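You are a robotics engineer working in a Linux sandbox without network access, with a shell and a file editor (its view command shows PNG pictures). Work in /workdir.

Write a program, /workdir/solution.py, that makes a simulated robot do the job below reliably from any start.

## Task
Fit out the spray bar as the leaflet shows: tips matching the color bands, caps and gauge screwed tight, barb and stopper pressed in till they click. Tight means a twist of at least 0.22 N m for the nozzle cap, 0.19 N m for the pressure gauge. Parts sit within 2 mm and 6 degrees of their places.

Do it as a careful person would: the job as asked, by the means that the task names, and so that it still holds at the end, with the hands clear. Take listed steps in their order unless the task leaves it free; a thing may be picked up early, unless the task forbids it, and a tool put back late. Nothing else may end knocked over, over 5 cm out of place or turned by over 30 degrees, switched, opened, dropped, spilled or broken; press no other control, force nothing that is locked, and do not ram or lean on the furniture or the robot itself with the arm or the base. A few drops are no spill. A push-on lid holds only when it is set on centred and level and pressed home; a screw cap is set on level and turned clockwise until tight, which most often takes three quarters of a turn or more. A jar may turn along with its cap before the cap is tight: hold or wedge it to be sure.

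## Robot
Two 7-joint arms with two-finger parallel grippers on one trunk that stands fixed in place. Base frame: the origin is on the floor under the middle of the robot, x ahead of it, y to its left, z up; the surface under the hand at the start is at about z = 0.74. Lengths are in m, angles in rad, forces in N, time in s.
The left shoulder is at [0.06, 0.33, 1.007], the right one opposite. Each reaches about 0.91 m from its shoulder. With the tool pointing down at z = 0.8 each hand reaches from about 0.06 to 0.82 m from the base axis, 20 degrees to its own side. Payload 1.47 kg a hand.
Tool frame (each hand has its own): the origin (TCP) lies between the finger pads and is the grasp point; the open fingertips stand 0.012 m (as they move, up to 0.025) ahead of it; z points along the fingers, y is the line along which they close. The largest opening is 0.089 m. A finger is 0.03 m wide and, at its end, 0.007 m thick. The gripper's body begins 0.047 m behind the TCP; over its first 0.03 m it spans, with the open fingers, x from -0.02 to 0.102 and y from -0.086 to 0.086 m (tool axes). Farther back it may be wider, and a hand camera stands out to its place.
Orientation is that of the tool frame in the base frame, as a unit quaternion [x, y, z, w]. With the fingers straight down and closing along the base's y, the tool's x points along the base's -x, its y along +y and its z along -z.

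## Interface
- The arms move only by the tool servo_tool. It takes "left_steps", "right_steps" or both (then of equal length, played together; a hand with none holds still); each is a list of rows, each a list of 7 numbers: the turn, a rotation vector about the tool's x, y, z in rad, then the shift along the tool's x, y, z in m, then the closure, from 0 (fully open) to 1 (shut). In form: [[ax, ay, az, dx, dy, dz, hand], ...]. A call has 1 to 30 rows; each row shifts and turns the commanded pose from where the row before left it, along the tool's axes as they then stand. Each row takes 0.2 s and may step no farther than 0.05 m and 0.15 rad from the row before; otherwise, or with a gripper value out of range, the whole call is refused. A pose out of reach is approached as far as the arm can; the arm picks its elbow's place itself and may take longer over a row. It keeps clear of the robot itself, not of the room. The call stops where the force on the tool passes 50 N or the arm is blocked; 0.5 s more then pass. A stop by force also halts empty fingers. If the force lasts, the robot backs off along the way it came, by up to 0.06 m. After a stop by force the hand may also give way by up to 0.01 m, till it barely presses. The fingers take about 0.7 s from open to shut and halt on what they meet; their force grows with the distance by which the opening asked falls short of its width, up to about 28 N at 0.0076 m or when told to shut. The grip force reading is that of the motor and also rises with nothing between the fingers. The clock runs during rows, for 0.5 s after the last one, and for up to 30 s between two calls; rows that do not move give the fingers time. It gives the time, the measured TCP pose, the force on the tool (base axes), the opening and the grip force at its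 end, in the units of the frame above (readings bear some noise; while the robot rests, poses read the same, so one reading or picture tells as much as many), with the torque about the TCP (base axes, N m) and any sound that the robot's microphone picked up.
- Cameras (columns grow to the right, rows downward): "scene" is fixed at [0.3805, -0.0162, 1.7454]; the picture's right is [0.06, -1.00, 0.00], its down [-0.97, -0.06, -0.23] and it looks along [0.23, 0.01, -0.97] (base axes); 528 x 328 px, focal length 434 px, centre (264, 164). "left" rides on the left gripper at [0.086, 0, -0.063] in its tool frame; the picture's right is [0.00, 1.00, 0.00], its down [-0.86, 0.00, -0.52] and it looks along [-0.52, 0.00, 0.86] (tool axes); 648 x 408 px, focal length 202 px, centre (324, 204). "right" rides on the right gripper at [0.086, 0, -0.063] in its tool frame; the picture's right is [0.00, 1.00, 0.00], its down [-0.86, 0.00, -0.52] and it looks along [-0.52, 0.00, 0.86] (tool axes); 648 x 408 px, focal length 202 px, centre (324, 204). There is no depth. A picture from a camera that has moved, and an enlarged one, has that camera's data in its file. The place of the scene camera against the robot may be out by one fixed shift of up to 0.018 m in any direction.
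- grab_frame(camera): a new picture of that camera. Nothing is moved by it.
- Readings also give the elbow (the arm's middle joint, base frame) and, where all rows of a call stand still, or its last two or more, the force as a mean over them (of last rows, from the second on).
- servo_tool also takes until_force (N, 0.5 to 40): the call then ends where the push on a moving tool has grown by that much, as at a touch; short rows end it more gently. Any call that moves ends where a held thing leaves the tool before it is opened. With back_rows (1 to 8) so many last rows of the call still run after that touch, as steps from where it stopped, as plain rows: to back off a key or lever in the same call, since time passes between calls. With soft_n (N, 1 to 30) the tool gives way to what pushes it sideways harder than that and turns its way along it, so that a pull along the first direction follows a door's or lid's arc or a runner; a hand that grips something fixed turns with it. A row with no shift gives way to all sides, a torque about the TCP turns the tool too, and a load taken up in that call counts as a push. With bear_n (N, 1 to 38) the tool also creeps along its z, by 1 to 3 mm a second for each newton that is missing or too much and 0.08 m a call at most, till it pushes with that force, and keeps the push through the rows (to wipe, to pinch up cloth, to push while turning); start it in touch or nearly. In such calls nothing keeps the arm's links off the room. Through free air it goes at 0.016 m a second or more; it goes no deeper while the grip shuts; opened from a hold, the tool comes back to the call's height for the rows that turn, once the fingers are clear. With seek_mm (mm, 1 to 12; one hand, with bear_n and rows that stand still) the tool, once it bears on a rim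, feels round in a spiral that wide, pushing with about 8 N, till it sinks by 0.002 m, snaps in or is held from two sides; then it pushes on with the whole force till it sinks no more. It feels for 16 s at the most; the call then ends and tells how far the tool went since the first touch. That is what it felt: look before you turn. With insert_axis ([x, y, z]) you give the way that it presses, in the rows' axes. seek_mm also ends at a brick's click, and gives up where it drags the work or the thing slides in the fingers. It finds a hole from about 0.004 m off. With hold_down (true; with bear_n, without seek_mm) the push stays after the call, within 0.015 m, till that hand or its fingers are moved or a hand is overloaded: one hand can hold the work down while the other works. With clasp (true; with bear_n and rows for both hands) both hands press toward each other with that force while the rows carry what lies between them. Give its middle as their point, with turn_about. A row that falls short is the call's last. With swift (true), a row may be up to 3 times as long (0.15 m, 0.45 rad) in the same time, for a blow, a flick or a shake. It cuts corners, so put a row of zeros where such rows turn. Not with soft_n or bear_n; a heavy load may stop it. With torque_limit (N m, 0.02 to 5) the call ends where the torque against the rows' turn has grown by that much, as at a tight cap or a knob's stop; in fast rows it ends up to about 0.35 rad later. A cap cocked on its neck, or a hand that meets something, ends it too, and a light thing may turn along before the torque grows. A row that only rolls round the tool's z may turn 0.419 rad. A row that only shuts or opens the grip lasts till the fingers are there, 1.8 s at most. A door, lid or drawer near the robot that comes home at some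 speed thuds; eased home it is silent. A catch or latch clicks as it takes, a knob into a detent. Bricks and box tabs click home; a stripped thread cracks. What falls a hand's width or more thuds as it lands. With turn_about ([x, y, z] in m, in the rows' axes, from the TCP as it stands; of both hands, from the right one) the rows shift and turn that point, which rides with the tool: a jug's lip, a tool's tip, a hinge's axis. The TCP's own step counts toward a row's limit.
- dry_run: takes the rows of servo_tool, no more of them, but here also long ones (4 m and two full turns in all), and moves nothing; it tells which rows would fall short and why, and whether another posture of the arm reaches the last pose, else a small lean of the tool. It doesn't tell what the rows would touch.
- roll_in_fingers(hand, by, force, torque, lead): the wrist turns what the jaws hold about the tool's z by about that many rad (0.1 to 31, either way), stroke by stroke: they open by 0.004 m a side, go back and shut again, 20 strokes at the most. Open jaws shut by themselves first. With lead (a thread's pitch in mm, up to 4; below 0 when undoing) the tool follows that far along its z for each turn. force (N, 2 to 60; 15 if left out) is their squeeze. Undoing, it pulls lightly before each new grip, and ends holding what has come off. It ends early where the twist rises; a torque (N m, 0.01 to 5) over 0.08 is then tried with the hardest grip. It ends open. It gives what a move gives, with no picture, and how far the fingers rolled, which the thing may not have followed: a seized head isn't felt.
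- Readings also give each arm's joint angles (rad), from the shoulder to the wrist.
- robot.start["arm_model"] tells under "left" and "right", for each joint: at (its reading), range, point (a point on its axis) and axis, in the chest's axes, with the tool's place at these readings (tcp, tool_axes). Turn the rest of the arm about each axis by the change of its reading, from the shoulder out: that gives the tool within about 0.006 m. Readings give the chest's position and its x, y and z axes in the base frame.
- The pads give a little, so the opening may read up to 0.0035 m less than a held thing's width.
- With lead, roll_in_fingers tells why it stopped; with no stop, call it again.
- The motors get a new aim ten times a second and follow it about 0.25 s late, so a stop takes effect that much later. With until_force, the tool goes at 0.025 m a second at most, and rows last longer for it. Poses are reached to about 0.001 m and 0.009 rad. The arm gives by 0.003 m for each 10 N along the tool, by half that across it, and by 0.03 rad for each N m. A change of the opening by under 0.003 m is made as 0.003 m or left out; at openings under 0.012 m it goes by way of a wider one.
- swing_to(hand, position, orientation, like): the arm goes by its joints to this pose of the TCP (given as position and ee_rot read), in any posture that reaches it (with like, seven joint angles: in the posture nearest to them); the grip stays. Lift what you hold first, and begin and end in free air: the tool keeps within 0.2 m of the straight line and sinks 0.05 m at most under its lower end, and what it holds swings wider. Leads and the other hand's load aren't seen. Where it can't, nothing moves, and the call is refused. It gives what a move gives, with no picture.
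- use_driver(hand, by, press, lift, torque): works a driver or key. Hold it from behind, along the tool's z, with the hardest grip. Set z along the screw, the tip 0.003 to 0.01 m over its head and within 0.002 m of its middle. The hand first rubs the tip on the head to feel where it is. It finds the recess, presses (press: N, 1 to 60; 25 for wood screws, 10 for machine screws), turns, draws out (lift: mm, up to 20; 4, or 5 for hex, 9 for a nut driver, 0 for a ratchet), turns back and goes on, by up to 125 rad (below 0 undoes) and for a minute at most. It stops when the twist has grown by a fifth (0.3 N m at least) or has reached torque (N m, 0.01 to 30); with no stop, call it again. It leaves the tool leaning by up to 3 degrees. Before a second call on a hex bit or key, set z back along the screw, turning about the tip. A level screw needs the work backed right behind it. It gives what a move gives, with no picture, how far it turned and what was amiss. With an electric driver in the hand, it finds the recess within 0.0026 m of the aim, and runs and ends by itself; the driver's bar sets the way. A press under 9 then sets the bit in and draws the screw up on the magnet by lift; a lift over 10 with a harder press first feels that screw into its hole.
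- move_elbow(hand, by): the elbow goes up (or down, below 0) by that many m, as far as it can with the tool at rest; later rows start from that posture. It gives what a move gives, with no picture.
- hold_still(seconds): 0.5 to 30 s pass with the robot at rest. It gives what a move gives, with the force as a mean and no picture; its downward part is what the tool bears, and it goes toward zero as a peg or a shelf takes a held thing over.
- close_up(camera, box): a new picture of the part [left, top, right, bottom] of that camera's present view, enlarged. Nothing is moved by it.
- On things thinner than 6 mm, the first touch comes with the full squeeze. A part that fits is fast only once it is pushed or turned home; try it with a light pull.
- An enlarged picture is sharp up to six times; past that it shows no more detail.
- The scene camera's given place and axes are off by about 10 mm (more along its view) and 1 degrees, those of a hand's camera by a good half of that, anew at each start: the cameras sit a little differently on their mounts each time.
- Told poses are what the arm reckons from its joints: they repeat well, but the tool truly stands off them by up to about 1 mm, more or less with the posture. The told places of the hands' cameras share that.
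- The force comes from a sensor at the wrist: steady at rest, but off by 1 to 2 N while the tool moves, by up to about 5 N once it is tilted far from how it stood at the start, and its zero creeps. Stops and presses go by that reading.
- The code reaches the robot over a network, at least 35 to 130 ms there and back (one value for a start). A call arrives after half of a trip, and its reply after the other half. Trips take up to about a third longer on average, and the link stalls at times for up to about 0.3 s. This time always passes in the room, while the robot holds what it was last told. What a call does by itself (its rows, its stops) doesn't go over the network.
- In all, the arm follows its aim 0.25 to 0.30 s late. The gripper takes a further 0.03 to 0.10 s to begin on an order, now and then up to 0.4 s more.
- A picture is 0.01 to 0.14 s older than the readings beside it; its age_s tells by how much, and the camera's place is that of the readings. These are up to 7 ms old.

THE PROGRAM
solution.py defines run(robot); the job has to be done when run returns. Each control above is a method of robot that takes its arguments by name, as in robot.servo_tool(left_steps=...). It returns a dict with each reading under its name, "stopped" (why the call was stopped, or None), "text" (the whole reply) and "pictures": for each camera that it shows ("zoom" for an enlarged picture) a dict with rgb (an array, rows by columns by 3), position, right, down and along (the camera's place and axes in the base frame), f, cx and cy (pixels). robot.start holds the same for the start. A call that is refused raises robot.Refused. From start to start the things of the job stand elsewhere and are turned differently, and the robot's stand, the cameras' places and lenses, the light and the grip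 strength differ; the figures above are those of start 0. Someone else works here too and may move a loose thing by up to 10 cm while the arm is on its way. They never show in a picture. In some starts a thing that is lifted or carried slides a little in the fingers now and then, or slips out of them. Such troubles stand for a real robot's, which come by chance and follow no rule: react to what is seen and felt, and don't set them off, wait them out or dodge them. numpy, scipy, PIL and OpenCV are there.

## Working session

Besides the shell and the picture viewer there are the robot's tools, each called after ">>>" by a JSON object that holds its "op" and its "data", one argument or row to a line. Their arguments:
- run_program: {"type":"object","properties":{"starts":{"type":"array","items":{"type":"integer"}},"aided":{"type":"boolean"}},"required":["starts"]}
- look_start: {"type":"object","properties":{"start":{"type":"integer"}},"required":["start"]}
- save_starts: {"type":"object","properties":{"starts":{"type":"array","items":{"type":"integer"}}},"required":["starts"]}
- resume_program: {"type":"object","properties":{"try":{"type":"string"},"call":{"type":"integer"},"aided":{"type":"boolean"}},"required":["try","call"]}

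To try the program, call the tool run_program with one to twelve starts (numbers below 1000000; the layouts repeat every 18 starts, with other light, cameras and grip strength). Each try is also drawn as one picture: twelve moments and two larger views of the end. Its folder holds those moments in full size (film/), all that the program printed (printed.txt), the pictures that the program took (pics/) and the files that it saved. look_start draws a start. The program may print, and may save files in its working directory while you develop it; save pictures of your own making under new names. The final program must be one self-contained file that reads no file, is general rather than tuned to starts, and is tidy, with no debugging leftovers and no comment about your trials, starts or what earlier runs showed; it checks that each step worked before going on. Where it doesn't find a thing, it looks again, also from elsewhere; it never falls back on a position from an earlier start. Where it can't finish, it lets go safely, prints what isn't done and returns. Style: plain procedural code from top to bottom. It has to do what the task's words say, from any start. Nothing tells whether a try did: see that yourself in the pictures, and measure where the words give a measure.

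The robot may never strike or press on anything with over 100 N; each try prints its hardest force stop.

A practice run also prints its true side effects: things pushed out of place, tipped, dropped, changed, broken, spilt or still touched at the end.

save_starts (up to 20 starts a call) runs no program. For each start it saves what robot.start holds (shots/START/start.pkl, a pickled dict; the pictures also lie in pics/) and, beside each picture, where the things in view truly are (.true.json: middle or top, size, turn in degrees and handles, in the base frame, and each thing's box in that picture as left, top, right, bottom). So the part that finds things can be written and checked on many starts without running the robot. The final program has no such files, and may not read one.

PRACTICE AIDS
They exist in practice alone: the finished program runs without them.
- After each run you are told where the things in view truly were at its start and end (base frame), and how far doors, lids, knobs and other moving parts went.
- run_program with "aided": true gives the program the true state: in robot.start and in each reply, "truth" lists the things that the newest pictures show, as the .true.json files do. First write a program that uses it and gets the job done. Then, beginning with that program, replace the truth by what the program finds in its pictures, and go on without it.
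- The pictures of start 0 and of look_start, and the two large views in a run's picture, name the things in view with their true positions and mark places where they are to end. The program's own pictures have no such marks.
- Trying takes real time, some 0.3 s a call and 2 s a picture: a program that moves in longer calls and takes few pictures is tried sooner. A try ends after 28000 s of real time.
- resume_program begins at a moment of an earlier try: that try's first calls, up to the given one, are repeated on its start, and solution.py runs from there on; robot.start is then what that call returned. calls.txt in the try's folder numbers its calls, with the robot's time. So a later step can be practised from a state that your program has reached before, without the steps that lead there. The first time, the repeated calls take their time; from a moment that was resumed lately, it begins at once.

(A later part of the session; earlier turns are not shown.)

```bash
cd /workdir && cat dev/src/z_log.py dev/xs.py dev/mk.sh dev/xr.py dev/mkstate.py; cat dev/t14.py; cat dev/t18.py; cat dev/vz.py; ls runs | tail -30; ls dev
```

```text
# ================= DEV ONLY =================
import pickle as _pk, time as _time, traceback as _tb, base64 as _b64, zlib as _zl, copy as _cp
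_LOG=[]; _VIEWS=[]; _NP=[0]; _NOTES=[]; _CHK={}
def note(*a):
    _NOTES.append(' '.join(str(x) for x in ['%4.0f'%world['readings']['clock'],len(_LOG)]+[(np.round(x,2 if np.ndim(x)==0 else 1)+0.0).tolist() if isinstance(x,(float,np.ndarray,np.floating)) else x for x in a]))
    if a[0]=='TROUBLE': print(_NOTES[-1][:150])
def checkpoint(**extra):
    _CHK[len(_LOG)]=_pk.dumps(({k:v for k,v in world.items() if k not in('robot','readings','grips','skins')},arms,extra))
def restore(robot):
    w,a,extra=_pk.loads(_zl.decompress(_b64.b64decode(_STATE)))
    world.update(w); arms.update(a); world.update(robot=robot,readings=robot.start)
    return extra
_ask=ask
def ask(control, **a):
    try: r=_ask(control, **a)
    except Exception as e:
        _LOG.append((control,a,{'text':'REFUSED '+str(e),'_pics':{}})); raise
    rec={k:v for k,v in r.items() if k not in('pictures',)}
    rec['_pics']={c:{k:v for k,v in p.items() if k!='rgb'} for c,p in (r.get('pictures') or {}).items()}
    if rec['_pics']: rec['_n']=_NP[0]; _NP[0]+=1
    _LOG.append((control,a,rec)); return r
_take_view=take_view
def take_view(hand, box):
    v=_take_view(hand, box)
    import sys
    f=sys._getframe(1); names=[]
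    while f and len(names)<4: names.append(f.f_code.co_name); f=f.f_back
    v['n']=_NP[0]-1
    _VIEWS.append(dict({k:x for k,x in v.items() if k!='rgb'},call=len(_LOG),stack=names))
    return v
def _dump(robot):
    st={k:v for k,v in robot.start.items() if k!='pictures'}
    st['pictures']={c:{k:v for k,v in p.items() if k!='rgb'} for c,p in (robot.start.get('pictures') or {}).items()}
    _pk.dump(dict(log=_LOG,views=_VIEWS,start=st,notes=_NOTES,arms=arms,chk=_CHK),open('log.pkl','wb')); open('notes.txt','w').write('\n'.join(_NOTES)+'\n')
_run=run
def run(robot):
    try: _run(robot)
    except Exception: print(_tb.format_exc()[-700:])
    finally: _dump(robot)

_steps = steps
def steps():
    pick = world.setdefault("pick", int(abs(world["bar"]["foot"][1]) * 1e5) % 4)
    return [(kind, port) for kind, port in _steps() if port["kind"] != "nozzle" or port is world["ports"][2 + pick]]

def do_the_job():
    for kind, port in steps():
        if not is_fitted(kind, port):
            checkpoint(tag=kind)
            try:
                fit_part(kind, port)
            except Trouble as trouble:
                note("TROUBLE GIVEUP", trouble)
                print("GIVEUP", trouble)
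#!/bin/bash
cd /workdir; cat dev/src/a_base.py dev/src/b_vision.py dev/src/c_plan.py dev/src/d_look.py dev/src/e_job.py "$@" dev/src/z_log.py > solution.py && python3 -c "import ast;ast.parse(open('/workdir/solution.py').read())"

def begin(robot):
    restore(robot)
# usage: mkstate.py RUN [own call number]  -> dev/state.py, prints the call to resume from
import sys; sys.path.insert(0,'/workdir/dev')
from lg import *; import base64,zlib
L=load(sys.argv[1] if '/' in sys.argv[1] else int(sys.argv[1])); total=len(open(L['dir']+'/calls.txt').read().strip().split('\n')); off=total-sum('REFUSED' not in r['text'][:8] for c,a,r in L['log'])
if len(sys.argv)<3:
    print('offset',off,[(k,pickle.loads(v)[2].get('tag','')) for k,v in L['chk'].items()]); sys.exit()
k=int(sys.argv[2]); open('/workdir/dev/state.py','w').write('\n_STATE=%r\n'%base64.b64encode(zlib.compress(L['chk'][k])))
print('resume',os.path.basename(L['dir']),'call',off+k-sum('REFUSED' in r['text'][:8] for c,a,r in L['log'][:k]))
exec(open('/workdir/dev/vz.py').read())
import glob
NAME={'tip strainer':'strainer','tip gasket':'gasket','nozzle cap':'cap'}
def tk(n): return NAME.get(n,n.replace(' spray',''))
for d in sorted(glob.glob('/workdir/runs/017_*'))+sorted(glob.glob('/workdir/runs/010_*'))+['/workdir/runs/011_start0']:
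    t=time.time(); L,vs=setup(d); T=[(tk(e['name']),np.array(e['centre'])) for e in truth(L['k'])]
    out=[]
    for p in world['parts']:
        m=middle(p); near=min(T,key=lambda e:across(e[1],m)); dd=across(near[1],m)
        tilt=round(np.degrees(np.arccos(np.clip(p['axes'][2,2],-1,1))))
        if dd>0.008 or near[0]!=p['kind'] or p['kind'] in('barb','stopper','gauge'):
            out.append('%s(%.0f,%.0f t%d m%.2f%s)'%(p['kind'],m[0]*1e3,m[1]*1e3,tilt,p['agreed'],' IS '+near[0] if dd<0.012 and near[0]!=p['kind'] else ''))
    low=min(p['agreed'] for p in world['parts'] if any(k==p['kind'] and across(middle(p),c)<0.008 for k,c in T))
    miss=['%s(%.0f,%.0f)'%(k,c[0]*1e3,c[1]*1e3) for k,c in T if k in LOOSE and not any(p['kind']==k and across(middle(p),c)<0.008 for p in world['parts'])]
    print(L['k'],L['k']%18,'bar',(world['bar']['foot'][:2]*1e3).round(),round(np.degrees(np.arctan2(world['bar']['axes'][1,0],world['bar']['axes'][0,0]))),' '.join(out),'MISS',miss,'low %.2f'%low,len(vs),'%.0fs'%(time.time()-t),flush=True)
exec(open('/workdir/dev/vz.py').read())
D=pickle.load(open('/workdir/dev/layouts.pkl','rb'))
for k in (map(int,sys.argv[1:]) if sys.argv[1:] else sorted(D)):
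    world.update(D[k]); arms.update({h:{'failed':[]} for h in SIDE}); P=world['ports']; t=time.time(); out=[]
    steps=[(kind if kind!='tip' else p['band']+' tip',p) for kind in('strainer','gasket','tip','cap') for p in P[2:6]]+[('gauge',P[1]),('barb',P[0]),('stopper',P[6])]
    for kind,port in steps:
        c=sorted([p for p in world['parts'] if p['kind']==kind],key=lambda p:-p['agreed'])[:1 if 'tip' in kind or port['kind']!='nozzle' else 4-sum(h['kind']==kind for q in P for h in q['holds'])]
        c.sort(key=lambda p:-middle(p)[1]); best=None
        for part in c:
            plan=plan_fitting(part,port)
            if plan and (not best or plan['cost']<best[1]['cost']): best=(part,plan)
            if plan and plan['cost']<5: break
        part=best[0] if best else c[0]; m=middle(part)*1e3
        if not best or best[1]['cost']>5:
            r=plan_relay(part,port); tilt=np.degrees(np.arccos(part['axes'][2,2].clip(-1,1)))
            out.append('\n   %s(%.0f,%.0f t%.0f h%.0f) direct %s | relay %s'%(kind,m[0],m[1],tilt,np.degrees(np.arctan2(part['axes'][1,2],part['axes'][0,2])),best and '%.1f l%d'%(best[1]['cost'],round(np.degrees(best[1]['put'][2]))),r and '%.1f t%d'%(r['cost'],round(np.degrees(np.arccos(r['rest']['axes'][2,2].clip(-1,1)))))))
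            if not r or r['cost']>7:
                q=plan_pinch(part); out.append(' | pinch %s'%(q and '%.1f %s h%d l%d w%.0f -> %s'%(q['cost'],q['hand'],*np.degrees(q['pick'][1:]).round(),q['grip']['width']*1e3,np.degrees(q['put'][1]).round())))
        world['parts']=[p for p in world['parts'] if p is not part]
        port['holds'].append({'kind':kind,'foot':port['foot']-UP*seat_of(kind)[0],'axes':np.eye(3)})
    print(k,'%.0fs'%(time.time()-t),''.join(out),flush=True)
import sys; sys.path.insert(0,'/workdir/dev')
from lg import *; from mont import mont
import time
for _f in ('a_base','b_vision'): exec(open('/workdir/dev/src/%s.py'%_f).read())
def draw(v,things,im=None,col=(0,255,255),txt=True):
    im=bgr(v) if im is None else im
    for t in things:
        P,n=outline_of(v,t)
        for p in project(v,P): cv2.circle(im,(int(p[0]*16-8),int(p[1]*16-8)),8,col,-1,cv2.LINE_AA,4)
        if txt and len(P):
            p=project(v,P).max(0); cv2.putText(im,'%s %.2f'%(t['kind'][:5],t.get('match',0)),(int(p[0])-20,int(p[1])+8),0,0.38,(255,255,255),1,cv2.LINE_AA)
    return im
def survey_views(d):
    L=load(d)
    for h in SIDE:
        arms[h]=dict(L['arms'][h]); 
        if 'table' not in arms[h]:
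            i=[i for i,v in enumerate(L['views']) if v['hand']==h][0]; arms[h]['table']=np.median(chroma(view(L,i)['rgb'][:80]),(0,1))
    return L,[view(L,i) for i,v in enumerate(L['views']) if v['f']<400 and 'calibrate' not in v['stack'] and v['call']<=32][:7]
exec(open('/workdir/dev/src/c_plan.py').read())
def setup(d):
    L,vs=survey_views(d); world['racks']=[]; world['at work']='left'
    world['leaflet']=find_leaflet(vs[:6]); world['racks']=find_racks(vs[:6]); world['bar'],world['ports']=find_ports(vs,*find_stands(vs[:6]))
    world['parts']=find_parts(vs)
    return L,vs
def short(p):
    if not p: return 'NONE'
    g=p['grip']
    return '%s c%.1f lean %d/%d/%d head %d/%d ahead %.0f low %.1f w %.0f cov %.2f str %d'%(p['hand'][0],p['cost'],*np.degrees([p['pick'][2],g['lean'],p['put'][2],p['pick'][1],p['put'][1]]).round(),g['ahead']*1e3,g['lowest']*1e3,g['width']*1e3,g['cover'],round(np.degrees(p['stroke'][0]-p['stroke'][1])))
010_start3
010_start8
011_start0
012_start0
013_start0
014_start0
015_start0
016_start0
017_start22
017_start23
017_start24
017_start25
017_start27
017_start28
017_start29
017_start31
017_start32
017_start33
017_start34
017_start35
018_start2
018_start3
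019_start1
019_start2
019_start3
019_start5
019_start7
019_start8
020_start7
021_start7
calls.py
e1.py
e2.py
e3.py
e4.py
e5.py
e6.py
e7.py
e8.py
f1.py
f2.py
f3.py
f4.py
fing9.pkl
g1.py
layouts.pkl
lg.py
mk.sh
mkstate.py
mont.py
off.py
pics.py
rect.py
src
src_018
st11.py
state.py
sum.py
t1.py
t10.py
t11.py
t12.py
t13.py
t14.py
t15.py
t16.py
t17.py
t18.py
t19.py
t2.py
t20.py
t21.py
t22.py
t3.py
t4.py
t5.py
t6.py
t7.py
t8.py
t9.py
vz.py
x1.py
x2.py
x3.py
x4.py
x5.py
x6.py
x7.py
x8.py
x9.py
xl.py
xlib.py
xr.py
xs.py
```

```bash
cd /workdir && nproc && (timeout 900 python3 dev/t14.py > /tmp/t14.out 2>&1 &) ; (timeout 900 python3 dev/t18.py > /tmp/t18.out 2>&1 &) ; sleep 200; cat /tmp/t14.out /tmp/t18.out; dev/mk.sh dev/xs.py
```

```text
2
22 4 bar [750. -34.] 0 barb(654,-455 t97 m0.74) stopper(459,-161 t90 m0.69) gauge(768,-320 t0 m0.58) MISS [] low 0.68 7 5s
23 5 bar [700. -34.] 0 stopper(613,-224 t90 m0.66) barb(400,-53 t97 m0.65) gauge(698,-413 t0 m0.49) MISS [] low 0.60 7 7s
24 6 bar [700.  14.] 0 barb(455,-203 t97 m0.75) stopper(629,0 t90 m0.66) gauge(648,-191 t0 m0.40) MISS [] low 0.66 7 7s
25 7 bar [700.  14.] 0 barb(727,-315 t97 m0.74) stopper(442,-1 t90 m0.65) gauge(463,-245 t0 m0.47) strainer(707,-212 t83 m0.35) MISS [] low 0.55 7 7s
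27 9 bar [700. -36.] 0 barb(377,-122 t97 m0.68) stopper(588,2 t90 m0.64) gauge(345,-278 t0 m0.51) MISS [] low 0.65 7 6s
28 10 bar [700. -34.] 0 barb(545,1 t97 m0.73) stopper(665,26 t90 m0.66) gauge(508,-99 t0 m0.49) strainer(718,-188 t83 m0.33) MISS [] low 0.50 7 6s
29 11 bar [700.  16.] 0 stopper(699,-267 t90 m0.73) barb(467,-151 t97 m0.71) gauge(371,-99 t0 m0.50) MISS [] low 0.56 7 5s
31 13 bar [798. -84.] 0 barb(648,-86 t97 m0.75) stopper(764,-351 t90 m0.74) gauge(625,-422 t0 m0.61) MISS [] low 0.71 7 6s
32 14 bar [748.  16.] 0 stopper(708,-334 t90 m0.73) barb(630,-206 t97 m0.72) gauge(613,-68 t0 m0.58) MISS [] low 0.61 7 6s
33 15 bar [ 700. -186.] 0 barb(550,-170 t97 m0.69) stopper(675,-149 t90 m0.49) gauge(379,-523 t0 m0.45) MISS [] low 0.61 7 6s
34 16 bar [750. -84.] 0 barb(479,11 t97 m0.70) stopper(676,-222 t90 m0.70) gauge(556,-452 t0 m0.55) MISS [] low 0.66 7 5s
35 17 bar [700.  16.] 0 barb(530,-351 t97 m0.77) stopper(482,-189 t90 m0.71) gauge(435,-336 t0 m0.64) MISS [] low 0.60 7 6s
1 1 bar [698. -34.] 0 barb(425,-358 t97 m0.72) stopper(537,-110 t90 m0.57) gauge(548,-384 t0 m0.55) MISS [] low 0.45 6 5s
11 11 bar [700.  16.] 0 stopper(699,-267 t90 m0.72) barb(467,-150 t97 m0.72) gauge(371,-98 t0 m0.52) yellow tip(722,-214 t0 m0.38) MISS [] low 0.57 6 4s
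12 12 bar [800.  16.] 0 barb(541,151 t97 m0.73) stopper(720,79 t90 m0.53) gauge(705,-149 t0 m0.51) MISS [] low 0.51 6 4s
2 2 bar [750. -84.] 0 barb(654,-130 t97 m0.71) stopper(689,-469 t90 m0.71) gauge(519,-79 t0 m0.53) red tip(790,-196 t0 m0.47) MISS [] low 0.66 6 5s
3 3 bar [ 700. -184.] 0 barb(497,-307 t97 m0.71) stopper(522,-241 t90 m0.70) gauge(419,-502 t0 m0.47) MISS [] low 0.66 6 4s
8 8 bar [750. -36.] 0 stopper(477,-313 t90 m0.74) barb(694,-448 t97 m0.69) gauge(539,-149 t0 m0.52) MISS [] low 0.54 6 4s
0 0 bar [698.  14.] 0 stopper(347,-144 t90 m0.65) barb(663,-60 t97 m0.59) gauge(459,11 t0 m0.57) strainer(720,-222 t0 m0.44) MISS [] low 0.40 7 6s
0 34s 
   barb(663,-60 t97 h-65) direct None | relay None | pinch 7.3 left h-20 l20 w51 -> 10.0
   stopper(347,-144 t90 h120) direct 6.1 l65 | relay 4.3 t0
1 66s 
   cap(734,-221 t0 h0) direct 7.3 l0 | relay 7.3 t0 | pinch None
   barb(425,-358 t97 h-123) direct 8.2 l65 | relay 7.4 t0 | pinch 1.9 right h10 l-25 w52 -> -11.0
2 3s 
3 10s 
4 17s 
   barb(654,-455 t97 h106) direct 6.7 l65 | relay 4.6 t0
5 30s 
   strainer(726,153 t0 h0) direct None | relay 2.3 t0
   stopper(613,-224 t90 h-154) direct 5.5 l65 | relay 5.1 t0
6 5s 
   stopper(629,0 t90 h-25) direct None | relay 5.0 t90
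7 11s 
   barb(727,-315 t97 h159) direct 5.8 l60 | relay 4.6 t0
```

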